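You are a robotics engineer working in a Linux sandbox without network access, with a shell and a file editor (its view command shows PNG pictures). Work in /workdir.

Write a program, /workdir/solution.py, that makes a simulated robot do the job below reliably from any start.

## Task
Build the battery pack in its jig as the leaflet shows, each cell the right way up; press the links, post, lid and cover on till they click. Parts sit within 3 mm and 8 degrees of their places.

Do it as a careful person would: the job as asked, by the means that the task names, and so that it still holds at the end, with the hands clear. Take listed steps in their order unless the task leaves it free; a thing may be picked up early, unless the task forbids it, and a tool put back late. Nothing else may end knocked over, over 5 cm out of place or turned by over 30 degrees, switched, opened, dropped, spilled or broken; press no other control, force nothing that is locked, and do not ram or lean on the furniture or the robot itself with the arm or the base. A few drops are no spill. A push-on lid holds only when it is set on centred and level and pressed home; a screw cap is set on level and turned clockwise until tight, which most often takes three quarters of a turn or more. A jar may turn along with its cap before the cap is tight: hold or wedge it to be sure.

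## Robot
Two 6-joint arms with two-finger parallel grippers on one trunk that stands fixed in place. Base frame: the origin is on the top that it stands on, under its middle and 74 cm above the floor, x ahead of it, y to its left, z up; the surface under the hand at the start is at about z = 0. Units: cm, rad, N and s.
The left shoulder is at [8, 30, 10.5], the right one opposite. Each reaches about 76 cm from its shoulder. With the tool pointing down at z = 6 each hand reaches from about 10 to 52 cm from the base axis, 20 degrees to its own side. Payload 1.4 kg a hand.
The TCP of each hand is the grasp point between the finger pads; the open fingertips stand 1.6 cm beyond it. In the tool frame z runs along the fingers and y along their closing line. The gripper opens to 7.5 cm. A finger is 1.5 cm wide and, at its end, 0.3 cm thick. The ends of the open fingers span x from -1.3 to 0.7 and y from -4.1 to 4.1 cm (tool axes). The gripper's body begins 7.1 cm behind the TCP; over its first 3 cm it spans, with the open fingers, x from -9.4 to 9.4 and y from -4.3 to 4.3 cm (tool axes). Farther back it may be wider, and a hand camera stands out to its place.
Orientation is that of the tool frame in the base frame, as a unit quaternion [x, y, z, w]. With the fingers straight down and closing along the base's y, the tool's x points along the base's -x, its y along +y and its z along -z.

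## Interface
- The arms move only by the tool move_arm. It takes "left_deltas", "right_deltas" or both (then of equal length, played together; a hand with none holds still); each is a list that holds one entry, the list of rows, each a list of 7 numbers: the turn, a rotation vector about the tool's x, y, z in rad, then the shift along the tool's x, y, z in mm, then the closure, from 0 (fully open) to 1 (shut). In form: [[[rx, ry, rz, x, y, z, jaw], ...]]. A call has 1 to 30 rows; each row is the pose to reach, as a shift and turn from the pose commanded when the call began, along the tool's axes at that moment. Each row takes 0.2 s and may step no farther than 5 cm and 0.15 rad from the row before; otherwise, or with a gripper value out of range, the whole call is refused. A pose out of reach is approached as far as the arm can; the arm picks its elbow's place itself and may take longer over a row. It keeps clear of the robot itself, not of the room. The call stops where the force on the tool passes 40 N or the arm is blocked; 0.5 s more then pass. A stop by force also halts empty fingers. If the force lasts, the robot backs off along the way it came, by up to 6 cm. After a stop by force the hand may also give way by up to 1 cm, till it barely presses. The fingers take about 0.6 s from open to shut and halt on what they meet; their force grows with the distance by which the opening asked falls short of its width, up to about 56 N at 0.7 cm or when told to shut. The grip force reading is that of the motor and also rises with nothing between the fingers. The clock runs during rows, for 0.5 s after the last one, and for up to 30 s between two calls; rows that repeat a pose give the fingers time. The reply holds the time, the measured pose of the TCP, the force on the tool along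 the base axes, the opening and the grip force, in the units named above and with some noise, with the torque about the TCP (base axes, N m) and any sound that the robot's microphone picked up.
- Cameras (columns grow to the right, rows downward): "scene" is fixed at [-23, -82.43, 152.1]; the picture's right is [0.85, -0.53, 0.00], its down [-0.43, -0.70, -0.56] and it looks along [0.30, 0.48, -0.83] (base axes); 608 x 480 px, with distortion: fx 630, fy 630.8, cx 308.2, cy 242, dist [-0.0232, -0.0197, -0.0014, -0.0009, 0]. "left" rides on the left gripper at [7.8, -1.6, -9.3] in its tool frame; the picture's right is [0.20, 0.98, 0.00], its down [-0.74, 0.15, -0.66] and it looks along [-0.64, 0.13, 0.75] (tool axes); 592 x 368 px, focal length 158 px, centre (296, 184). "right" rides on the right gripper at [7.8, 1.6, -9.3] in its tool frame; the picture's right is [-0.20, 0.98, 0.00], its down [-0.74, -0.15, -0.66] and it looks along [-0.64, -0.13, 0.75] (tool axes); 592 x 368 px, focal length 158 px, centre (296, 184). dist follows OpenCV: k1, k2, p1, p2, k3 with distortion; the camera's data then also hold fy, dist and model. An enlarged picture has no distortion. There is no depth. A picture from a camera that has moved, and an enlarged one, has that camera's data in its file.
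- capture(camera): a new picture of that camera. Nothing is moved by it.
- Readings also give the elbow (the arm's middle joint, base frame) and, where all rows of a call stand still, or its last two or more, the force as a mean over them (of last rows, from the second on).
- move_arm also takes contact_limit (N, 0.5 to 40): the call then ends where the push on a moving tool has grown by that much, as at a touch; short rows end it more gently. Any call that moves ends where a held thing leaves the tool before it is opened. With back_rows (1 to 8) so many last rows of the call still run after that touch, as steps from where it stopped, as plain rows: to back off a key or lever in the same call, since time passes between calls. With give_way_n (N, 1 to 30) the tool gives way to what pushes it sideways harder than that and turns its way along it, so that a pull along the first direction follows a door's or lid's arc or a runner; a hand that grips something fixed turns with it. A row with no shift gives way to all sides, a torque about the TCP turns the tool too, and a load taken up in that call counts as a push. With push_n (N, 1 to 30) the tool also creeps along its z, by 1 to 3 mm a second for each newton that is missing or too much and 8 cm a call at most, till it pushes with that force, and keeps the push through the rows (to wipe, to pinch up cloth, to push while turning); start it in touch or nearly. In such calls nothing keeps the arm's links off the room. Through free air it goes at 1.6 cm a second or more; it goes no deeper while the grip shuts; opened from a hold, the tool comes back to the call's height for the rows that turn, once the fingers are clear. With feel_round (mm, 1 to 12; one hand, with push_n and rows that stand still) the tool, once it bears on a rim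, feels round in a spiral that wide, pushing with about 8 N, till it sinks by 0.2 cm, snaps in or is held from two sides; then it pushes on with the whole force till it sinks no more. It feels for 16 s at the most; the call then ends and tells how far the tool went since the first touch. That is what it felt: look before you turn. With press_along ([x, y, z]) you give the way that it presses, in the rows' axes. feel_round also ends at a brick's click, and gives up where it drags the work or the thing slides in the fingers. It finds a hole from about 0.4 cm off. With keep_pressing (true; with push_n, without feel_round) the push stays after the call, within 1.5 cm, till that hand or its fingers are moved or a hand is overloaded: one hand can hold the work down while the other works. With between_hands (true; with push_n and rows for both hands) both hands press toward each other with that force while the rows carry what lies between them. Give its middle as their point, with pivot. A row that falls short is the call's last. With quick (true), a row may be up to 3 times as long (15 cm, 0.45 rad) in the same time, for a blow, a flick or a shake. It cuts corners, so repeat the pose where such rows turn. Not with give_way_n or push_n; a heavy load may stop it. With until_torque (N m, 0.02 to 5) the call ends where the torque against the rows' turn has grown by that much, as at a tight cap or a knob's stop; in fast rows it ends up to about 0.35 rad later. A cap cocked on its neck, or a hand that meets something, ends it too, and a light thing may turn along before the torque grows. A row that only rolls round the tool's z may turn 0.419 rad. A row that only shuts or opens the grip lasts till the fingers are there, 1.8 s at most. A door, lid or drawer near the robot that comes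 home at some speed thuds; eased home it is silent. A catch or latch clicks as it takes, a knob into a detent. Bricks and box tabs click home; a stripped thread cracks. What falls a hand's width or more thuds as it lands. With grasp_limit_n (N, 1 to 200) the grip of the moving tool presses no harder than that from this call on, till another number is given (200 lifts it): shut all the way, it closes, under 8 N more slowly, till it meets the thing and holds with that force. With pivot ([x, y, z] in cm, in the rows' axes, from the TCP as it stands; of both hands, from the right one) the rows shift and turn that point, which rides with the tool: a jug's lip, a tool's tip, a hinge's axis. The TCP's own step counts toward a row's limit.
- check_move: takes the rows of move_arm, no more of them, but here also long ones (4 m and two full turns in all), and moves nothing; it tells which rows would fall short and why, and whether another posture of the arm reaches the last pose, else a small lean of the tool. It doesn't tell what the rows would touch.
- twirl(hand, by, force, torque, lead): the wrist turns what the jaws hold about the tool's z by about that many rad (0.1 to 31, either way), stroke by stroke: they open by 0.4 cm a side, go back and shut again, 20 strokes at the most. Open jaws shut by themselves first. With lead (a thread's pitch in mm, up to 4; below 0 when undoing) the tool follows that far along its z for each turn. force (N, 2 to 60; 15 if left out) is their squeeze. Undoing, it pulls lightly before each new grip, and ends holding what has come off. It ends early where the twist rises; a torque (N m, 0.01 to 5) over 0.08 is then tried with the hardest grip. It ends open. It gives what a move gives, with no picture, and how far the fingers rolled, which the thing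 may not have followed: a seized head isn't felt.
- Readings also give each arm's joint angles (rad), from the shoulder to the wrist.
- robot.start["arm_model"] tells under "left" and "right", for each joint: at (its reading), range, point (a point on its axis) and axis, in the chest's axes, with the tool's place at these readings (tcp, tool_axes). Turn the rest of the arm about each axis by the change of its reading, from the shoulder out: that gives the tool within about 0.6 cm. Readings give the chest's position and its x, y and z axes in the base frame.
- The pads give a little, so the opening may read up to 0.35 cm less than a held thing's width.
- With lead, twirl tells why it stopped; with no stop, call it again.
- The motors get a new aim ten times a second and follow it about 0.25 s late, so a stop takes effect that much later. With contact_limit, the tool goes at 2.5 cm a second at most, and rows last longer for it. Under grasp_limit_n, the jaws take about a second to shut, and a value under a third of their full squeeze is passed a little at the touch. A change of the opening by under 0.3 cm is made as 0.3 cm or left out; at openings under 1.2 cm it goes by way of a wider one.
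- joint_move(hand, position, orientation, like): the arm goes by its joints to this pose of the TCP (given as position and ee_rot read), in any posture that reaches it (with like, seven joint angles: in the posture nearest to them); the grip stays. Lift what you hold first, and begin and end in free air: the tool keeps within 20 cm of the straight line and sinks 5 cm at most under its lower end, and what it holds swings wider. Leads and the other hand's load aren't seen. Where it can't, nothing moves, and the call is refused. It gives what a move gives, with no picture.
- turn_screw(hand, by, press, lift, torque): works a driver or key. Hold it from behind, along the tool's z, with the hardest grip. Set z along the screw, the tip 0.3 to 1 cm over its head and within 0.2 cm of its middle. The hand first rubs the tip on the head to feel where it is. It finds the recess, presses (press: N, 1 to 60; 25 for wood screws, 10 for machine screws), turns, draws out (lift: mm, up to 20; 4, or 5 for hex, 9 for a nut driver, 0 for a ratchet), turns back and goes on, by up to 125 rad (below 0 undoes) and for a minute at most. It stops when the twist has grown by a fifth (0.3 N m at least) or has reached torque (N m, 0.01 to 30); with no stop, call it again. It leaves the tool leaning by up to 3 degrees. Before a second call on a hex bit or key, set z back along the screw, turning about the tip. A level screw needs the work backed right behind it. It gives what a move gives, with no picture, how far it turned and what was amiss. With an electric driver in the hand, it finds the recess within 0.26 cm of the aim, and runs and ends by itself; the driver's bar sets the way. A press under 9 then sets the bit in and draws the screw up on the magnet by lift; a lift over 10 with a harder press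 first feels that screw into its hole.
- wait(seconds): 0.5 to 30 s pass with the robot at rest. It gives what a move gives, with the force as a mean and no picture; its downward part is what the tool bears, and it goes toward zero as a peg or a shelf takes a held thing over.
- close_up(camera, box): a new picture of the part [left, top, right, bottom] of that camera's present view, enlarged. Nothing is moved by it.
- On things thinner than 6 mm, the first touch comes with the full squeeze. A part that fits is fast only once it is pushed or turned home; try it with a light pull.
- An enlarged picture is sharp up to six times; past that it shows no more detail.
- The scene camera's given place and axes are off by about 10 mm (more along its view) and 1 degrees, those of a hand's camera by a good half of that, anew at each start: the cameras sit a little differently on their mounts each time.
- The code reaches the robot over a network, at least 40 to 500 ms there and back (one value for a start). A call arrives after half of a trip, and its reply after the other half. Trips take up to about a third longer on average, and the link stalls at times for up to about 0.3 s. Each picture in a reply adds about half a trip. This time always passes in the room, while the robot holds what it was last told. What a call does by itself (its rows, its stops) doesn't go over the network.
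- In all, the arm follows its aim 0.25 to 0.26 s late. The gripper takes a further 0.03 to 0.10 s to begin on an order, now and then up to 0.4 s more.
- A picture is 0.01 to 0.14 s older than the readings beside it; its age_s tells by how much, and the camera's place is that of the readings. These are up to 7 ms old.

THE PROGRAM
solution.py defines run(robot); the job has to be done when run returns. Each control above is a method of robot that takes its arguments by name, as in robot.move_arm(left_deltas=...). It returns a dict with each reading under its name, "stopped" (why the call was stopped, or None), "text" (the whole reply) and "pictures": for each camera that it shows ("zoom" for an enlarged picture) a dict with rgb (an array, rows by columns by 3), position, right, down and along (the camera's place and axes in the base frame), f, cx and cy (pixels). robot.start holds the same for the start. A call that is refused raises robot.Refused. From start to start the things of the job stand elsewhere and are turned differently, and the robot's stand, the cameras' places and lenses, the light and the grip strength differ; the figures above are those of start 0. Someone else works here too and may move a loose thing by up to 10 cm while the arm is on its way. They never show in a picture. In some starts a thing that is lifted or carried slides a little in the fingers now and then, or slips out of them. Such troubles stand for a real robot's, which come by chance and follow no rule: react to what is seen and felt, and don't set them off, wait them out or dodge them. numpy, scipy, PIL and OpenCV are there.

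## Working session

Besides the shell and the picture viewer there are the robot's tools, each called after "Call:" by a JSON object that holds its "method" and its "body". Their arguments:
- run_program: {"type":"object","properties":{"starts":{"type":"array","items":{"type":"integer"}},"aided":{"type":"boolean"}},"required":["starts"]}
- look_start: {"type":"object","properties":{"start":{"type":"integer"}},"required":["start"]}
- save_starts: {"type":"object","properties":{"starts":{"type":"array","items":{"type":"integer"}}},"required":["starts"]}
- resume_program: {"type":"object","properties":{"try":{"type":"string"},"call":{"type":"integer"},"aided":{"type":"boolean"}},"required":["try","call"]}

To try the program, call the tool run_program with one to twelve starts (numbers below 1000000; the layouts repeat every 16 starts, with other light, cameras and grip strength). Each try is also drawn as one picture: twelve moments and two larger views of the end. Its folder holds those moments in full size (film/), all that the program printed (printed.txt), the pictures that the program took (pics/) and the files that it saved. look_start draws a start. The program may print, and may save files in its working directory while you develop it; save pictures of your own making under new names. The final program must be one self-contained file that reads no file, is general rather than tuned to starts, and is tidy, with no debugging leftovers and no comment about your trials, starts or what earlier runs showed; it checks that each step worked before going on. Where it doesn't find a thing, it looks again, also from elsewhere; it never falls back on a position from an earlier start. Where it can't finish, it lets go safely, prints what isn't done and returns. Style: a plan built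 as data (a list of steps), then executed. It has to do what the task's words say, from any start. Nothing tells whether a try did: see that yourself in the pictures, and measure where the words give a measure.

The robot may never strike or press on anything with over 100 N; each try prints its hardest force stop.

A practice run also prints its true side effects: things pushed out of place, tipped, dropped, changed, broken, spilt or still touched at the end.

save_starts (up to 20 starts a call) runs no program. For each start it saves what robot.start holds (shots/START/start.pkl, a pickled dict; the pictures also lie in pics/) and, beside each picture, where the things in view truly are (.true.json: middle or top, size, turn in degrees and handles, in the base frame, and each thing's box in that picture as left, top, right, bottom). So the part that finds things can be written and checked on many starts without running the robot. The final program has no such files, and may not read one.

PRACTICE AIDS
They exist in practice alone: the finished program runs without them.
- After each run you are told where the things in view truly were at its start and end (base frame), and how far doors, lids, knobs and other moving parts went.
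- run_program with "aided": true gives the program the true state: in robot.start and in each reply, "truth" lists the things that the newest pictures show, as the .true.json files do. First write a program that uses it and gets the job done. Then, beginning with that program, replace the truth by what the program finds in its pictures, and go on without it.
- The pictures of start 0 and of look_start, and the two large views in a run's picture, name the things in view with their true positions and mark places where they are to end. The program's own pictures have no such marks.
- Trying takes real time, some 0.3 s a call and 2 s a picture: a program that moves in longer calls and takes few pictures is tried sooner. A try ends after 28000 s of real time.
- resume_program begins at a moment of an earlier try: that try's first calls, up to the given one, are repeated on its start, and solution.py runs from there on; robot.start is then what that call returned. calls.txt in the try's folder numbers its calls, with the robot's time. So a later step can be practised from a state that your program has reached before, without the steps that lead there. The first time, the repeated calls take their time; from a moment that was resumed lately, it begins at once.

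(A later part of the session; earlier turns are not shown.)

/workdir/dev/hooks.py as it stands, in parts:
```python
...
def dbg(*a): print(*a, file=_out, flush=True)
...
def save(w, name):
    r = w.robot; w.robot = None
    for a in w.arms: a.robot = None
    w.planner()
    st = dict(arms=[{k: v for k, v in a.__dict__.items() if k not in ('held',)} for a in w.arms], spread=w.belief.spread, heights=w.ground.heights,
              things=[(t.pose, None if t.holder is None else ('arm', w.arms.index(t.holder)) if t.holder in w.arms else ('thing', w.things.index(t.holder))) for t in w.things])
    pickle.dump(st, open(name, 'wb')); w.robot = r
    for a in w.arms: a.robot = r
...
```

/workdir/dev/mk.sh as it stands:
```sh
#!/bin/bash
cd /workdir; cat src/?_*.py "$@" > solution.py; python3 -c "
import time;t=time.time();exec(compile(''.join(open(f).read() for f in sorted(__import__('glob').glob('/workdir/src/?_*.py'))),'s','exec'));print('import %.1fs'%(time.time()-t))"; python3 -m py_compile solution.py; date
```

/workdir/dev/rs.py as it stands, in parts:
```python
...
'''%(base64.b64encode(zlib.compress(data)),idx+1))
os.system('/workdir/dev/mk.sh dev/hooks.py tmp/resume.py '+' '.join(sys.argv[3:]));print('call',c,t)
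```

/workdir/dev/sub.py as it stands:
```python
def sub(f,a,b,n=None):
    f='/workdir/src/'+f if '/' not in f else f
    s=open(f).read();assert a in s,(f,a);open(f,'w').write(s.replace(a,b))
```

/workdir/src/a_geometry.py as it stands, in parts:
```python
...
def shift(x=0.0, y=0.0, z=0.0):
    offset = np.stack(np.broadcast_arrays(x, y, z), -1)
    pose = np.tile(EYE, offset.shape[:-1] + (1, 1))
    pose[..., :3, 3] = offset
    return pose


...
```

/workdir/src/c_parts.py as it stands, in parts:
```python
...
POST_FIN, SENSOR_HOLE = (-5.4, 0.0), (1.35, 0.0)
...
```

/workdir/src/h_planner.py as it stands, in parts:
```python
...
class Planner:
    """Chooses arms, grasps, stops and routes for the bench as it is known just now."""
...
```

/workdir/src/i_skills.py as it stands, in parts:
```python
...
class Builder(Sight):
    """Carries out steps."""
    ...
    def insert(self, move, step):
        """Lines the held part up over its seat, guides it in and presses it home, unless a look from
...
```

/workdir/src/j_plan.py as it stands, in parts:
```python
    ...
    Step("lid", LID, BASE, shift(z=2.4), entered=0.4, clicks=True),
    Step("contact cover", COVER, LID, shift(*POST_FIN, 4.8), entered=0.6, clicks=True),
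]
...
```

View /workdir/runs/026_start34/film.png

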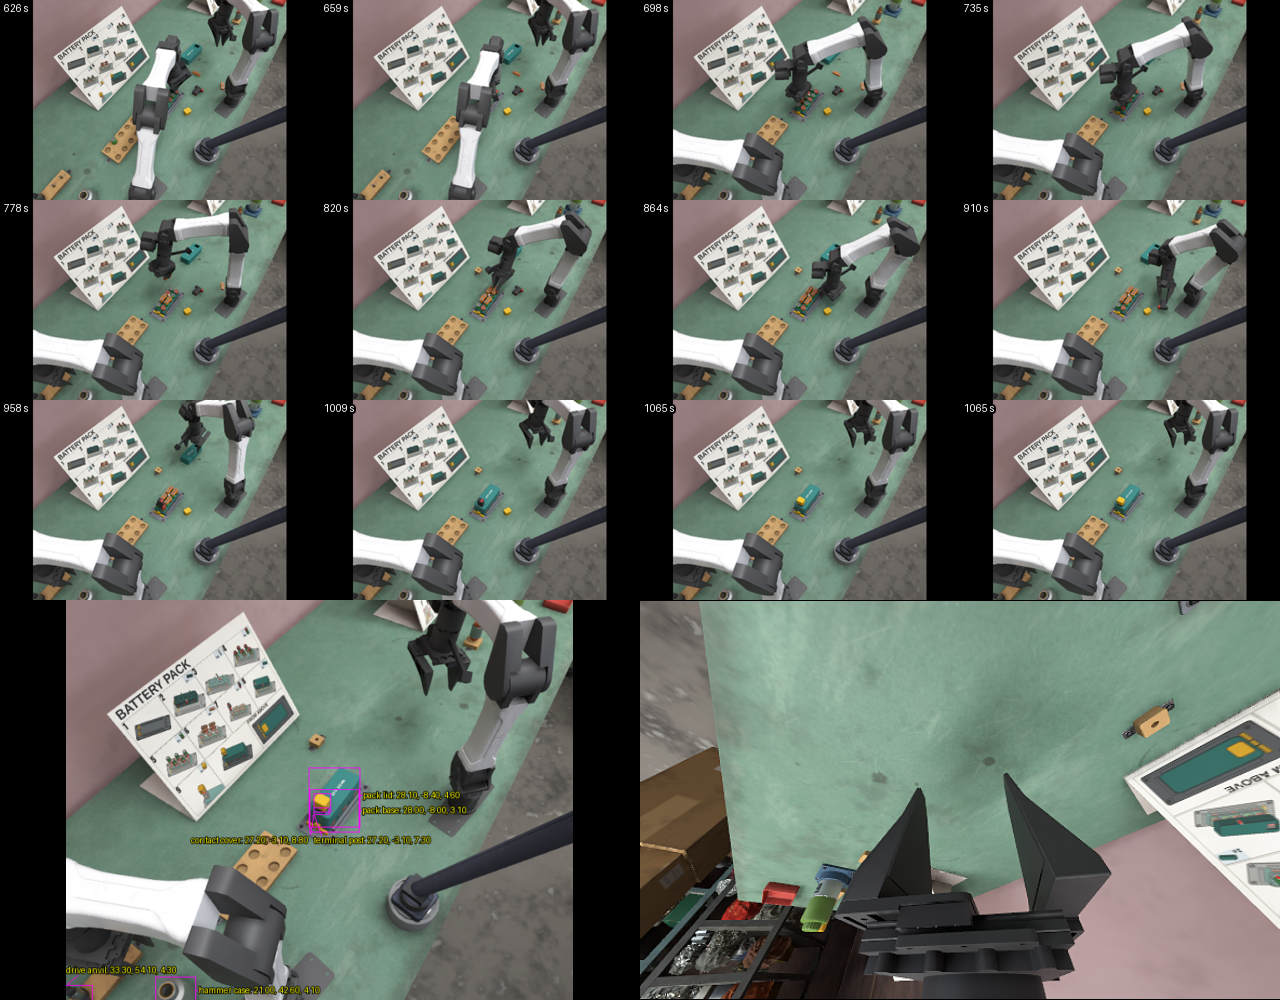

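```bash
cd /workdir; cat runs/026*/printed.txt; tail -52 runs/026*/out.txt | cut -c1-190
```

```text
  P r t998.4 n1 [ 29.92 -11.11   5.69] off [-0.31  0.03  0.6 ] c F [-0. -1. -1.] g6.40 
  P r t1000.0 n5 [ 30.05 -11.07   8.99] off [1.32 0.42 2.95] w F [ 0.  1. -2.] g6.40 
  P r t1000.9 n1 [ 30.14 -11.06  11.77] off [0.84 0.04 1.37] w F [-0. -0. -2.] g6.40 
  M 56 r base e0.00 p1.00 -- (29.95 -10.84 0.26 y-84.2 t0.3) step [ 0.08 -0.29  0.08 -0.27  0.53  0.42]
  M 57 r jig e0.74 p0.95 OK (29.94 -10.95 -0.02 y-84.3 t0.1) step [ 0.05 -0.03 -0.11  0.67  0.75  0.01]
  M 58 r lid e0.84 p0.94 OK (29.89 -10.86 2.62 y-84.5 t0.2) step [-0.16 -0.03 -0.15  0.07 -0.03  0.03]
INSPECT lid [-0.15 -0.02 -0.14  0.04 -0.01  0.02] cpu 1.2/63
ACCOMPLISH lid ============================== cpu 5.7/63
NEXT_MOVE left cover (19.68 -12.68 -0.01 y159.1 t0.0) w3.1 tool [ 19.51 -12.62   2.28] tilt 10  drop 0.00 final False cpu 0.0/63
  P r t1010.9 n34 [ 24.61 -44.26  17.02] off [ 1.48  2.05 -4.91] c F [-1.  0. -1.] g6.40 
  P l t1018.7 n31 [ 19.64 -12.58   9.3 ] off [ 2.38 -0.04  7.22] c F [ 1. -1.  2.] g2.80 
  P l t1019.7 n1 [ 19.62 -12.58   9.12] off [ 1.47 -0.19  5.28] c F [ 0.  1. -0.] g4.60 
  M 59 l rack e0.98 p0.91 OK (32.28 14.44 -0.16 y95.8 t0.1) step [ 0.03  0.11 -0.03 -0.69  0.51 -0.79]
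  M 60 l sensor stand e0.88 p0.36 OK (46.35 -24.37 -0.07 y95.8 t0.1) step [ 0.04 -0.06 -0.04  0.04  0.24 -0.58]
VIEW missing  cpu 0.9/65
  M 61 l cover e0.99 p0.98 OK (19.52 -12.60 -0.14 y159.4 t0.1) step [-0.02  0.12  0.29  1.76 -0.15 -1.29]
  M 62 l cover e0.18 p0.76 -- (19.57 -12.41 -0.02 y112.1 t0.0) step [ 0.02  0.04 -5.89 -0.02 -0.82 -0.18]
  M 63 l cover e0.27 p0.78 -- (19.48 -12.61 0.03 y50.6 t0.1) step [ 0.03  0.07 -9.23 -0.29  2.    0.34]
  P l t1023.0 n2 [ 19.47 -12.62   5.19] off [ 1.64 -0.68 -0.8 ] w F [ 2. -5.  1.] g4.60 
  P l t1025.3 n5 [ 19.38 -12.45   2.27] off [0.76 1.02 0.02] w F [-0. -0.  0.] g4.60 
  P l t1026.3 n1 [ 19.36 -12.41   2.23] off [ 1.61 -0.87  6.53] c F [1. 2. 2.] g3.05 
  P l t1028.0 n5 [ 19.46 -12.33   5.32] off [0.98 0.78 0.89] w F [-1.  1. -2.] g3.05 
  M 64 l cover e1.00 p0.89 OK (19.64 -12.42 2.97 y-20.8 t1.6) step [ 0.01 -1.5  -0.16  0.42  0.06 -0.62]
NEXT_MOVE left cover (19.64 -12.42 2.98 y-20.7 t1.5) w3.1 tool [29.34 -5.34  9.73] tilt 9 (29.36 -5.48 7.42 y-84.3 t0.0) drop 0.00 final True cpu 0.0/66
  P l t1033.7 n22 [29.3  -5.5  12.69] off [-0.4  -1.68  0.8 ] w F [ 4. -7.  3.] g3.05 
  M 65 l lid e0.76 p0.46 OK (30.01 -10.82 2.70 y-84.2 t0.1) step [ 0.06 -0.09  0.1  -0.28  1.26  0.75]
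  M 66 l cover e1.00 p0.29 OK (29.24 -5.71 10.31 y-84.4 t0.5) step [ 0.09 -0.27  0.09  0.07  0.04 -0.09]
  P l t1035.8 n1 [29.29 -5.32 12.37] off [-0.71  0.04  2.31] w F [ 2. -2.  1.] g3.05 
  P l t1036.6 n1 [29.47 -5.39 12.29] off [ 1.16 -0.67  1.52] w F [-1.  1.  1.] g3.05 
  P l t1037.5 n1 [29.3  -5.41 12.23] off [-0.54 -0.84  0.9 ] w F [ 1. -1.  1.] g3.05 
  P l t1038.3 n1 [29.32 -5.26 12.04] off [-0.35  0.68 -0.97] w F [ 2. -4.  2.] g3.05 
  P l t1039.7 n4 [29.24 -5.34 11.17] off [-1.2  -0.09 -0.72] w F [ 1. -2.  1.] g3.05 
  P l t1041.1 n4 [29.36 -5.28 10.29] off [ 0.    0.51 -0.78] w F [ 1. -2.  1.] g3.05 
  P l t1043.0 n6 [29.28 -5.3   9.87] off [-0.79  0.26  7.03] c F [ 1. -2.  6.] g3.05 
  P l t1044.0 n2 [29.2  -5.35  9.83] off [-1.61 -0.27 12.69] c F [-0.  1.  7.] g3.05 
  P l t1045.0 n2 [29.26 -5.32  9.78] off [-0.99  0.1  18.19] c F [ 1. -1. 10.] g3.05 
  P l t1046.0 n2 [29.26 -5.31  9.74] off [-0.99  0.12 23.75] c F [ 1. -1. 12.] g3.05 
  P l t1047.0 n2 [29.25 -5.29  9.72] off [-1.08  0.34 29.53] c F [ 1. -1. 14.] g3.05 
  P l t1048.1 n2 [29.24 -5.25  9.6 ] off [-1.15  0.77 34.32] c F [ 0. -1. 17.] g3.05  heard: snap
  P l t1049.9 n6 [29.26 -5.21  9.77] off [0.2  0.36 1.7 ] c F [-1.  1.  0.] g3.05 
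  P l t1051.2 n1 [29.29 -5.2   9.77] off [0.51 0.54 1.71] c F [-1.  1. -0.] g3.75 
  P l t1052.8 n5 [29.37 -5.11 12.49] off [ 0.72  0.91 -2.74] w F [-1.  1. -2.] g3.75 
  P l t1053.7 n1 [29.56 -5.11 15.55] off [ 1.95 -0.06 -1.83] w F [-3.  5. -4.] g3.75 
  M 67 l lid e0.85 p0.52 OK (29.92 -10.81 2.60 y-84.4 t0.1) step [-0.04  0.12 -0.09 -0.35  0.17 -0.47]
  M 68 l cover e1.00 p0.94 OK (29.36 -5.44 7.40 y-84.3 t0.5) step [ 0.02  0.5   0.07 -0.32 -0.24 -0.39]
INSPECT contact cover [ 0.01  0.46  0.06 -0.2  -0.2  -0.54] cpu 0.7/68
ACCOMPLISH contact cover ============================== cpu 5.1/68
  P l t1055.5 n1 [29.58 -5.19 15.78] off [ 0.05 -0.65  1.9 ] c F [-2.  2. -2.] g3.75 
  P r t1056.3 n1 [ 24.73 -44.34  17.12] off [ 1.14 -0.79  0.97] c F [-1.  2. -2.] g6.40 
  P l t1057.2 n1 [29.51 -5.24 15.89] off [-0.74 -0.48  1.18] c F [-2.  3. -1.] g3.75 
  P r t1058.0 n1 [ 24.76 -44.31  17.11] off [ 0.33  0.34 -0.06] c F [ 0. -1. -1.] g6.40 
  P l t1064.9 n30 [29.03 39.13 17.05] off [-3.82 -0.85  2.36] w F [3. 1. 2.] g3.75 
```

```bash
cd /workdir && python3 - <<'E'
import sys; sys.path.insert(0,'dev')
from sub import sub
sub('j_plan.py','''shift(*POST_FIN, 4.8)''','''shift(*POST_FIN, 4.85)''')
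open('dev/hooks.py','a').write('''
_truth = open('truth.txt', 'w')
class Spy:
    def __init__(self, r): self.r = r; self.start = r.start; self.Refused = r.Refused
    def __getattr__(self, k):
        f = getattr(self.r, k)
        def g(**a):
            try: rep = f(**a)
            except self.Refused as e: dbg('REFUSED', k, e); raise
            if k != 'move_arm' and rep.get('truth'):
                print(rep.get('t'), a.get('camera'), '|'.join('%s %s y%s t%s' % (t['name'], t.get('centre'), t.get('yaw'), t.get('tilt')) for t in rep['truth']), file=_truth, flush=True)
            if k == 'move_arm' and (rep['stopped'] and 'as much as' not in rep['stopped'] or 'short' in rep['text']): dbg('TEXT', rep['text'].replace('\\n', ' / ')[:1500])
            return rep
        return g
_run = run
def run(robot):
    t = time.time(); _run(Spy(robot)); dbg('END real %.0f cpu %.0f' % (time.time() - t, time.process_time()))
_next = Planner.next_move
def next_move(self, *a):
    try: return _next(self, *a)
    except Hopeless as e: dbg('HOPELESS', e); save(DEV['w'], 'state_hopeless.pkl'); raise
Planner.next_move = next_move
_init = Builder.__init__
def init(self, r): _init(self, r); DEV['w'] = self
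Builder.__init__ = init
_recover = Builder.recover
def recover(self):
    DEV['nrec'] = DEV.get('nrec', 0) + 1; save(self, 'trouble_%02d.pkl' % DEV['nrec']); dbg('RECOVER', DEV['nrec']); return _recover(self)
Builder.recover = recover
''')
E
dev/mk.sh dev/hooks.py; nproc
```

```text
import 1.1s
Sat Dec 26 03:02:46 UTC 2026
2
```

Call:
{"method": "run_program", "body": {"starts": [55,56,60,62,49,51], "aided": true}}

```text
start 55: the program ran to its end; ended at 176 s after 85 calls; force stops 0; side effects: none; picture: runs/027_start55/film.png
truly, at the start (base frame, cm): pack base middle [41.9, 8.7, 2.7], turned -55.0 degrees; green cell middle [13.4, 30.1, 2.2], turned 162.0 degrees; green cell middle [26.4, 26.6, 2.5], turned -81.0 degrees; green cell middle [6.7, 17.6, 2.2], turned 137.0 degrees; green cell middle [27.1, 22.4, 2.5], turned -81.0 degrees; green cell middle [26.0, 10.9, 2.6], turned 150.0 degrees; green cell middle [30.5, 35.7, 2.5], turned -81.0 degrees; green cell middle [31.8, 27.4, 2.5], turned -81.0 degrees; green cell middle [31.1, 31.6, 2.5], turned -81.0 degrees; green cell middle [40.8, 22.1, 2.2], turned 37.0 degrees; green cell middle [33.1, 19.1, 2.5], turned -81.0 degrees; heat sensor middle [45.2, -10.9, 2.4], turned -81.0 degrees; cell link middle [33.3, -24.6, 0.5], turned 18.0 degrees; cell link middle [12.3, -13.8, 0.5], turned 178.0 degrees; cell link middle [29.8, -13.0, 0.5], turned -68.0 degrees; cell link middle [10.7, -1.7, 0.5], turned -101.0 degrees
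truly, at the end (base frame, cm): pack base middle [28.0, 1.9, 3.1], turned -81.0 degrees; green cell middle [13.4, 30.1, 2.2], turned 162.0 degrees; green cell middle [26.4, 26.6, 2.5], turned -81.0 degrees; green cell middle [6.7, 17.6, 2.2], turned 137.0 degrees; green cell middle [27.1, 22.4, 2.5], turned -81.0 degrees; green cell middle [26.0, 10.9, 2.6], turned 150.0 degrees; green cell middle [30.5, 35.7, 2.5], turned -81.0 degrees; green cell middle [31.8, 27.4, 2.5], turned -81.0 degrees; green cell middle [31.1, 31.6, 2.5], turned -81.0 degrees; green cell middle [40.8, 22.1, 2.2], turned 37.0 degrees; green cell middle [33.1, 19.1, 2.5], turned -81.0 degrees; heat sensor middle [45.2, -10.9, 2.4], turned -81.0 degrees; cell link middle [33.3, -24.6, 0.5], turned 18.0 degrees; cell link middle [12.3, -13.8, 0.5], turned 178.0 degrees; cell link middle [29.8, -13.0, 0.5], turned -68.0 degrees; cell link middle [10.7, -1.7, 0.5], turned -101.0 degrees
Stopped: no arm can bring the sensor to its place. Not done: heat sensor into its hole, plus-up cell 1, plus-up cell 2, plus-up cell 3, plus-up cell 4, plus-up cell 5, minus-up cell 1, minus-up cell 2, minus-up cell 3, minus-up cell 4, minus-up cell 5, link 1, link 2, link 3, link 4, terminal post, lid, contact cover.

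start 56: the program ran to its end; ended at 1381 s after 677 calls; force stops 0; side effects: none; picture: runs/027_start56/film.png
truly, at the start (base frame, cm): pack base middle [45.5, -27.3, 2.7], turned -54.0 degrees; green cell middle [17.1, -13.8, 2.2], turned 19.0 degrees; green cell middle [31.4, -8.4, 2.5], turned -81.0 degrees; green cell middle [30.8, -4.3, 2.5], turned -81.0 degrees; green cell middle [32.1, -12.6, 2.5], turned -81.0 degrees; green cell middle [18.3, -19.4, 2.2], turned -125.0 degrees; green cell middle [35.5, 0.7, 2.5], turned -81.0 degrees; green cell middle [36.8, -7.6, 2.5], turned -81.0 degrees; green cell middle [36.1, -3.4, 2.5], turned -81.0 degrees; green cell middle [46.0, -14.8, 2.2], turned 132.0 degrees; green cell middle [38.1, -15.9, 2.5], turned -81.0 degrees; heat sensor middle [50.2, -45.9, 2.4], turned -81.0 degrees; cell link middle [51.4, -41.1, 0.5], turned 148.0 degrees; cell link middle [47.6, -73.1, 0.5], turned -154.0 degrees; cell link middle [43.0, -53.8, 0.5], turned 104.0 degrees; cell link middle [33.1, -49.9, 0.5], turned -103.0 degrees
truly, at the end (base frame, cm): pack base middle [33.1, -33.1, 3.1], turned -81.0 degrees; green cell middle [31.8, -33.7, 2.9], turned 132.0 degrees; green cell middle [31.4, -8.4, 2.5], turned -81.0 degrees; green cell middle [34.0, -30.6, 2.9], turned -64.0 degrees; green cell middle [33.5, -27.9, 2.9], turned -107.0 degrees; green cell middle [31.0, -28.4, 2.9], turned -117.0 degrees; green cell middle [35.5, 0.7, 2.5], turned -81.0 degrees; green cell middle [34.9, -36.0, 2.9], turned 66.0 degrees; green cell middle [18.6, -0.4, 2.2], turned 146.0 degrees; green cell middle [32.6, -39.0, 2.9], turned -67.0 degrees; green cell middle [31.5, -31.1, 2.9], turned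 -137.0 degrees; heat sensor middle [33.4, -34.8, 3.7], turned -11.0 degrees; cell link middle [51.4, -41.1, 0.5], turned 148.0 degrees; cell link middle [47.6, -73.1, 0.5], turned -154.0 degrees; cell link middle [43.0, -53.8, 0.5], turned 104.0 degrees; cell link middle [33.1, -49.9, 0.5], turned -103.0 degrees
minus-up cell 1: the cell does not go home
minus-up cell 2: the cell does not sit right
minus-up cell 2: the cell does not go home
minus-up cell 2: the cell does not go home
minus-up cell 2: the cell does not go home
minus-up cell 2: the cell does not go home
minus-up cell 2: the cell does not go home
minus-up cell 2: the cell does not go home
minus-up cell 2: the cell does not go home
minus-up cell 2: the cell does not go home
minus-up cell 2: the cell does not go home
minus-up cell 2: the cell does not go home
minus-up cell 2: the cell does not go home
minus-up cell 2: the cell does not go home
minus-up cell 2: the cell does not go home
minus-up cell 2: the cell does not go home
minus-up cell 2: the cell does not go home
minus-up cell 2: the cell does not go home
minus-up cell 2: the cell does not go home
minus-up cell 2: the cell does not go home
Stopped: too many tries. Not done: minus-up cell 2, minus-up cell 3, minus-up cell 4, minus-up cell 5, link 1, link 2, link 3, link 4, terminal post, lid, contact cover.

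start 60: the program ran to its end; ended at 908 s after 592 calls; force stops 0; side effects: none; picture: runs/027_start60/film.png
truly, at the start (base frame, cm): pack base middle [47.8, -24.6, 2.7], turned 105.0 degrees; green cell middle [14.4, -8.0, 2.2], turned -161.0 degrees; green cell middle [31.4, -8.4, 2.5], turned -81.0 degrees; green cell middle [30.8, -4.3, 2.5], turned -81.0 degrees; green cell middle [32.1, -12.6, 2.5], turned -81.0 degrees; green cell middle [24.2, -22.5, 2.2], turned -17.0 degrees; green cell middle [35.5, 0.7, 2.5], turned -81.0 degrees; green cell middle [48.0, -5.7, 2.2], turned -124.0 degrees; green cell middle [36.1, -3.4, 2.5], turned -81.0 degrees; green cell middle [48.1, -13.0, 2.2], turned -16.0 degrees; green cell middle [38.1, -15.9, 2.5], turned -81.0 degrees; heat sensor middle [50.2, -45.9, 2.4], turned -81.0 degrees; cell link middle [19.6, -44.0, 0.5], turned -138.0 degrees; cell link middle [45.5, -49.6, 0.5], turned -11.0 degrees; cell link middle [59.2, -56.7, 0.5], turned 131.0 degrees; cell link middle [35.3, -49.2, 0.5], turned -11.0 degrees
truly, at the end (base frame, cm): pack base middle [33.1, -33.1, 3.1], turned -81.0 degrees; green cell middle [31.9, -33.7, 2.9], turned 136.0 degrees; green cell middle [33.6, -27.9, 2.9], turned 142.0 degrees; green cell middle [34.0, -30.6, 2.9], turned -135.0 degrees; green cell middle [34.4, -33.3, 2.9], turned 71.0 degrees; green cell middle [31.1, -28.3, 2.9], turned -137.0 degrees; green cell middle [35.3, -38.6, 2.9], turned 138.0 degrees; green cell middle [34.9, -36.0, 2.9], turned 165.0 degrees; green cell middle [32.2, -36.3, 2.9], turned 107.0 degrees; green cell middle [32.7, -39.1, 2.9], turned -163.0 degrees; green cell middle [31.4, -31.0, 2.9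], turned -111.0 degrees; heat sensor middle [33.3, -34.8, 3.7], turned -11.0 degrees; cell link middle [34.2, -32.0, 5.5], turned -81.0 degrees; cell link middle [35.0, -37.3, 5.5], turned -81.0 degrees; cell link middle [59.2, -56.7, 0.5], turned 131.0 degrees; cell link middle [31.6, -32.4, 5.5], turned -81.0 degrees
heat sensor into its hole: the sensor does not show in the fingers
plus-up cell 1: the cell does not show in the fingers
minus-up cell 3: the cell does not go home
minus-up cell 4: the cell does not go home
Stopped: no arm can bring the link to its place. Not done: link 4, terminal post, lid, contact cover.

start 62: the program ran to its end; ended at 1525 s after 689 calls; force stops 0; side effects: none; picture: runs/027_start62/film.png
truly, at the start (base frame, cm): pack base middle [41.3, 5.1, 2.7], turned -95.0 degrees; green cell middle [15.1, 21.6, 2.2], turned -57.0 degrees; green cell middle [26.4, 21.6, 2.5], turned -81.0 degrees; green cell middle [25.8, 25.7, 2.5], turned -81.0 degrees; green cell middle [27.1, 17.4, 2.5], turned -81.0 degrees; green cell middle [27.7, 13.3, 2.5], turned -81.0 degrees; green cell middle [30.5, 30.7, 2.5], turned -81.0 degrees; green cell middle [31.8, 22.4, 2.5], turned -81.0 degrees; green cell middle [31.1, 26.6, 2.5], turned -81.0 degrees; green cell middle [40.9, 24.2, 2.2], turned -9.0 degrees; green cell middle [33.1, 14.1, 2.5], turned -81.0 degrees; heat sensor middle [45.2, -15.9, 2.4], turned -81.0 degrees; cell link middle [20.2, -42.9, 0.5], turned 164.0 degrees; cell link middle [38.0, -8.5, 0.5], turned 135.0 degrees; cell link middle [26.7, -23.5, 0.5], turned 86.0 degrees; cell link middle [39.1, -16.2, 0.5], turned 17.0 degrees
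truly, at the end (base frame, cm): pack base middle [28.1, -3.0, 3.1], turned -81.0 degrees; green cell middle [27.7, -9.0, 2.9], turned -132.0 degrees; green cell middle [16.4, 2.3, 2.2], turned 4.0 degrees; green cell middle [25.9, 1.7, 2.9], turned -91.0 degrees; green cell middle [18.8, -3.8, 2.2], turned -152.0 degrees; green cell middle [28.9, -0.5, 2.9], turned -148.0 degrees; green cell middle [26.4, -0.9, 2.9], turned 107.0 degrees; green cell middle [29.8, -5.9, 2.9], turned 140.0 degrees; green cell middle [29.5, -3.2, 2.9], turned -96.0 degrees; green cell middle [26.8, -3.6, 2.9], turned -157.0 degrees; green cell middle [28.5, 2.2, 2.9], turned -84.0 degrees; heat sensor middle [28.4, -4.7, 3.7], turned 105.0 degrees; cell link middle [20.2, -42.9, 0.5], turned 164.0 degrees; cell link middle [38.0, -8.5, 0.5], turned 135.0 degrees; cell link middle [26.7, -23.5, 0.5], turned 86.0 degrees; cell link middle [39.1, -16.2, 0.5], turned 17.0 degrees
base into the jig: stopped in row 4 (left hand): the held thing left the tool; the commanded pose is now the measured one
plus-up cell 4: stopped in row 6 (left hand): the held thing left the tool; the commanded pose is now the measured one
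plus-up cell 4: the cell does not go home
minus-up cell 3: the cell does not sit right
minus-up cell 3: the cell does not go home
minus-up cell 3: the cell does not go home
minus-up cell 3: the cell does not go home
minus-up cell 3: the cell does not go home
minus-up cell 3: the cell does not go home
minus-up cell 3: the cell does not go home
minus-up cell 3: the cell does not go home
minus-up cell 3: the cell does not go home
minus-up cell 3: the cell does not go home
minus-up cell 3: the cell does not go home
minus-up cell 3: the cell does not go home
minus-up cell 3: the cell does not go home
Stopped: too many tries. Not done: minus-up cell 3, minus-up cell 4, minus-up cell 5, link 1, link 2, link 3, link 4, terminal post, lid, contact cover.

start 49: the program ran to its end; ended at 1192 s after 721 calls; force stops 0; side effects: none; picture: runs/027_start49/film.png
truly, at the start (base frame, cm): pack base middle [38.0, 5.0, 2.7], turned -95.0 degrees; green cell middle [26.4, 26.6, 2.5], turned -81.0 degrees; green cell middle [14.3, 26.4, 2.2], turned 175.0 degrees; green cell middle [27.1, 22.4, 2.5], turned -81.0 degrees; green cell middle [27.7, 18.3, 2.5], turned -81.0 degrees; green cell middle [30.5, 35.7, 2.5], turned -81.0 degrees; green cell middle [31.8, 27.4, 2.5], turned -81.0 degrees; green cell middle [31.2, 31.6, 2.5], turned -84.0 degrees; green cell middle [32.4, 23.3, 2.5], turned -81.0 degrees; green cell middle [33.1, 19.1, 2.5], turned -81.0 degrees; heat sensor middle [45.2, -10.9, 2.4], turned -81.0 degrees; cell link middle [16.5, -5.1, 0.5], turned 133.0 degrees; cell link middle [20.1, -18.3, 0.5], turned 36.0 degrees; cell link middle [23.8, -25.2, 0.5], turned 114.0 degrees; cell link middle [45.6, 0.7, 0.5], turned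 -116.0 degrees; terminal post middle [7.0, -15.8, 1.0], turned 11.0 degrees
truly, at the end (base frame, cm): pack base middle [28.1, 2.0, 3.1], turned -81.0 degrees; green cell middle [29.8, -0.9, 2.9], turned 89.0 degrees; green cell middle [28.5, 7.2, 2.9], turned -30.0 degrees; green cell middle [27.6, -4.0, 2.9], turned 155.0 degrees; green cell middle [26.4, 4.1, 2.9], turned -48.0 degrees; green cell middle [26.0, 6.7, 2.9], turned -82.0 degrees; green cell middle [29.4, 1.8, 2.9], turned -123.0 degrees; green cell middle [28.9, 4.4, 2.9], turned 156.0 degrees; green cell middle [30.2, -3.5, 2.9], turned -94.0 degrees; green cell middle [26.8, 1.4, 2.9], turned 176.0 degrees; green cell middle [27.3, -1.3, 2.9], turned 111.0 degrees; heat sensor middle [28.3, 0.3, 3.7], turned -41.0 degrees; cell link middle [26.6, 2.7, 5.5], turned 99.0 degrees; cell link middle [30.0, -2.2, 5.5], turned 99.0 degrees; cell link middle [29.2, 3.1, 5.5], turned 99.0 degrees; cell link middle [27.5, -2.6, 5.5], turned -81.0 degrees
plus-up cell 5: the arm fell short
plus-up cell 5: the arm fell short
minus-up cell 4: the cell does not go home
terminal post: the arm fell short

start 51: the program ran to its end; ended at 1270 s after 633 calls; force stops 0; side effects: none; picture: runs/027_start51/film.png
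truly, at the start (base frame, cm): pack base middle [38.9, 12.5, 2.7], turned -7.0 degrees; green cell middle [30.3, 41.6, 2.2], turned 3.0 degrees; green cell middle [26.4, 26.6, 2.5], turned -81.0 degrees; green cell middle [14.1, 24.3, 2.2], turned 128.0 degrees; green cell middle [27.1, 22.4, 2.5], turned -81.0 degrees; green cell middle [27.7, 18.3, 2.5], turned -81.0 degrees; green cell middle [30.5, 35.7, 2.5], turned -81.0 degrees; green cell middle [31.8, 27.4, 2.5], turned -81.0 degrees; green cell middle [31.1, 31.6, 2.5], turned -81.0 degrees; green cell middle [43.4, 24.0, 2.2], turned -164.0 degrees; green cell middle [33.1, 19.1, 2.5], turned -81.0 degrees; heat sensor middle [45.2, -10.9, 2.4], turned -81.0 degrees; cell link middle [33.1, -18.4, 0.5], turned -21.0 degrees; cell link middle [54.2, -26.6, 0.5], turned 98.0 degrees; terminal post middle [17.1, -0.8, 1.0], turned 54.0 degrees; pack lid middle [41.6, -26.2, 1.8], turned -98.0 degrees
truly, at the end (base frame, cm): pack base middle [28.1, 1.9, 3.1], turned -81.0 degrees; green cell middle [26.8, 1.4, 2.9], turned -84.0 degrees; green cell middle [12.3, -5.6, 2.2], turned 146.0 degrees; green cell middle [29.8, -0.9, 2.9], turned 135.0 degrees; green cell middle [29.4, 1.8, 2.9], turned -32.0 degrees; green cell middle [29.0, 4.4, 2.9], turned -167.0 degrees; green cell middle [30.5, 35.7, 2.5], turned -81.0 degrees; green cell middle [26.0, 6.7, 2.9], turned -149.0 degrees; green cell middle [26.4, 4.1, 2.9], turned -151.0 degrees; green cell middle [27.7, -4.0, 2.9], turned 54.0 degrees; green cell middle [28.6, 7.1, 2.9], turned 126.0 degrees; heat sensor middle [28.3, 0.3, 3.7], turned 159.0 degrees; cell link middle [33.1, -18.4, 0.5], turned -21.0 degrees; cell link middle [15.4,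 -20.6, 0.5], turned -172.0 degrees; cell link middle [22.1, -11.9, 0.5], turned 173.0 degrees; cell link middle [54.2, -26.6, 0.5], turned 98.0 degrees
minus-up cell 1: the cell does not go home
minus-up cell 3: the cell does not sit right
minus-up cell 3: the cell does not go home
minus-up cell 3: the cell does not go home
minus-up cell 3: the cell does not go home
minus-up cell 3: the cell does not go home
minus-up cell 3: the cell does not go home
minus-up cell 3: the cell does not go home
minus-up cell 3: the fingers missed the cell
minus-up cell 3: the cell does not go home
minus-up cell 3: the cell does not go home
Stopped: too many tries. Not done: minus-up cell 3, minus-up cell 4, minus-up cell 5, link 1, link 2, link 3, link 4, terminal post, lid, contact cover.
```

```bash
cd /workdir; for d in runs/027*; do echo $d; grep END $d/out.txt; done; grep -h TEXT runs/027_start49/out.txt | cut -c1-700; grep -h TEXT runs/027_start62/out.txt | cut -c1-900
```

```text
runs/027_start49
END real 1207 cpu 207
runs/027_start51
END real 1332 cpu 249
runs/027_start55
END real 196 cpu 51
runs/027_start56
END real 1512 cpu 180
runs/027_start60
END real 975 cpu 209
runs/027_start62
END real 1552 cpu 215
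TEXT t: 382.3 / left_position: [24.65, 41.61, 17.19] / left_ee_rot: [-0.269, 0.963, 0.005, 0.002] / left_ft_force: [0.0, -0.5, 0.0] / left_torque: [-0.01, -0.02, 0.01] / left_finger_gap: 2.81 / left_grip_force: 0.1 / left_joint angles: [-0.55, -0.024, 0.0, 1.662, 1.497, 1.58, -0.005] / left_elbow: [7.19, 30.72, 36.9] / right_position: [14.67, 26.26, 7.13] / right_ee_rot: [0.838, -0.441, -0.271, -0.172] / right_ft_force: [1.9, 3.8, 1.0] / right_torque: [-0.02, 0.06, -0.04] / right_finger_gap: 3.68 / right_grip_force: 0.0 / right_joint angles: [1.344, 0.918, 0.0, 0.778, 0.934, 1.145, -0.716] / right_elbow: [11.19, -7.6, 26.6] / right hand out of reach, approached as far as the arm can: row 2 (
TEXT t: 389.8 / left_position: [24.72, 41.59, 17.16] / left_ee_rot: [-0.268, 0.963, 0.005, 0.001] / left_ft_force: [-1.1, -0.8, -1.2] / left_torque: [-0.02, 0.02, -0.04] / left_finger_gap: 2.81 / left_grip_force: 0.1 / left_joint angles: [-0.546, -0.021, 0.0, 1.66, 1.497, 1.58, -0.003] / left_elbow: [7.19, 30.72, 36.9] / right_position: [14.54, 25.11, 21.71] / right_ee_rot: [0.743, -0.536, -0.28, -0.286] / right_ft_force: [2.3, 6.0, 3.2] / right_torque: [-0.02, 0.01, 0.02] / right_finger_gap: 3.68 / right_grip_force: 0.1 / right_joint angles: [1.374, 0.67, 0.0, 0.724, 0.953, 1.319, -0.412] / right_elbow: [9.6, -11.9, 31.19] / right hand out of reach, approached as far as the arm can: row 11 
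TEXT t: 942.7 / left_position: [24.49, 41.44, 17.07] / left_ee_rot: [-0.273, 0.962, 0.002, 0.0] / left_ft_force: [0.6, 0.4, -0.5] / left_torque: [-0.01, -0.03, 0.03] / left_finger_gap: 2.23 / left_grip_force: 0.0 / left_joint angles: [-0.552, -0.028, 0.0, 1.672, 1.497, 1.574, 0.0] / left_elbow: [7.09, 30.6, 36.9] / right_position: [6.21, -16.34, 7.87] / right_ee_rot: [-0.149, 0.984, -0.007, -0.094] / right_ft_force: [-0.4, 0.4, 1.3] / right_torque: [-0.05, -0.02, 0.01] / right_finger_gap: 4.12 / right_grip_force: 0.1 / right_joint angles: [1.129, -0.332, 0.0, 2.332, 1.26, 1.422, 0.82] / right_elbow: [3.2, -36.01, 35.49] / right hand out of reach, approached as far as the arm can: row 1 (row 
TEXT t: 139.2 / left_position: [39.31, -1.0, 11.64] / left_ee_rot: [0.732, 0.674, -0.061, 0.084] / left_ft_force: [0.5, -0.6, -0.2] / left_torque: [-0.02, 0.01, -0.06] / left_finger_gap: 0.0 / left_grip_force: 40.4 / left_joint angles: [0.775, 0.744, 0.0, 0.82, 1.414, 1.44, -0.867] / left_elbow: [20.21, 16.11, 29.91] / right_position: [24.76, -41.41, 16.81] / right_ee_rot: [0.276, 0.961, 0.003, -0.009] / right_ft_force: [0.9, -0.4, 0.1] / right_torque: [0.0, 0.0, -0.03] / right_finger_gap: 0.0 / right_grip_force: 39.5 / right_joint angles: [-0.55, -0.005, 0.0, 1.662, 1.503, 1.569, 0.01] / right_elbow: [7.6, -31.0, 36.91] / left joints allow a turn about the tool's z of: [1.047, -2.967] / chest position: [0.01, 0.0, 10.52] / chest axes: [[1.0, 0.0, 0.0], [0.0, 1.0, 0.0], [0.0, 0.0, 1.0]] / stopped in row 4 (left hand): the held thing left the tool; the commanded pose is now the measured o
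TEXT t: 448.8 / left_position: [31.89, 21.24, 14.33] / left_ee_rot: [-0.443, 0.891, 0.047, 0.091] / left_ft_force: [0.8, 0.0, -0.4] / left_torque: [-0.02, -0.01, 0.01] / left_finger_gap: 0.0 / left_grip_force: 40.0 / left_joint angles: [0.295, 0.002, 0.0, 1.731, 1.342, 1.765, 1.211] / left_elbow: [8.0, 29.4, 36.88] / right_position: [24.46, -41.56, 17.14] / right_ee_rot: [0.274, 0.962, -0.001, 0.002] / right_ft_force: [0.0, 0.6, -0.2] / right_torque: [0.02, -0.04, -0.03] / right_finger_gap: 1.34 / right_grip_force: 0.1 / right_joint angles: [-0.559, -0.031, 0.0, 1.67, 1.497, 1.571, -0.003] / right_elbow: [7.0, -30.62, 36.89] / left joints allow a turn about the tool's z of: [3.491, -0.698] / chest position: [0.01, 0.0, 10.52] / chest axes: [[1.0, 0.0, 0.0], [0.0, 1.0, 0.0], [0.0, 0.0, 1.0]] / stopped in row 6 (left hand): the held thing left the tool; the commanded pose is now the measur
```

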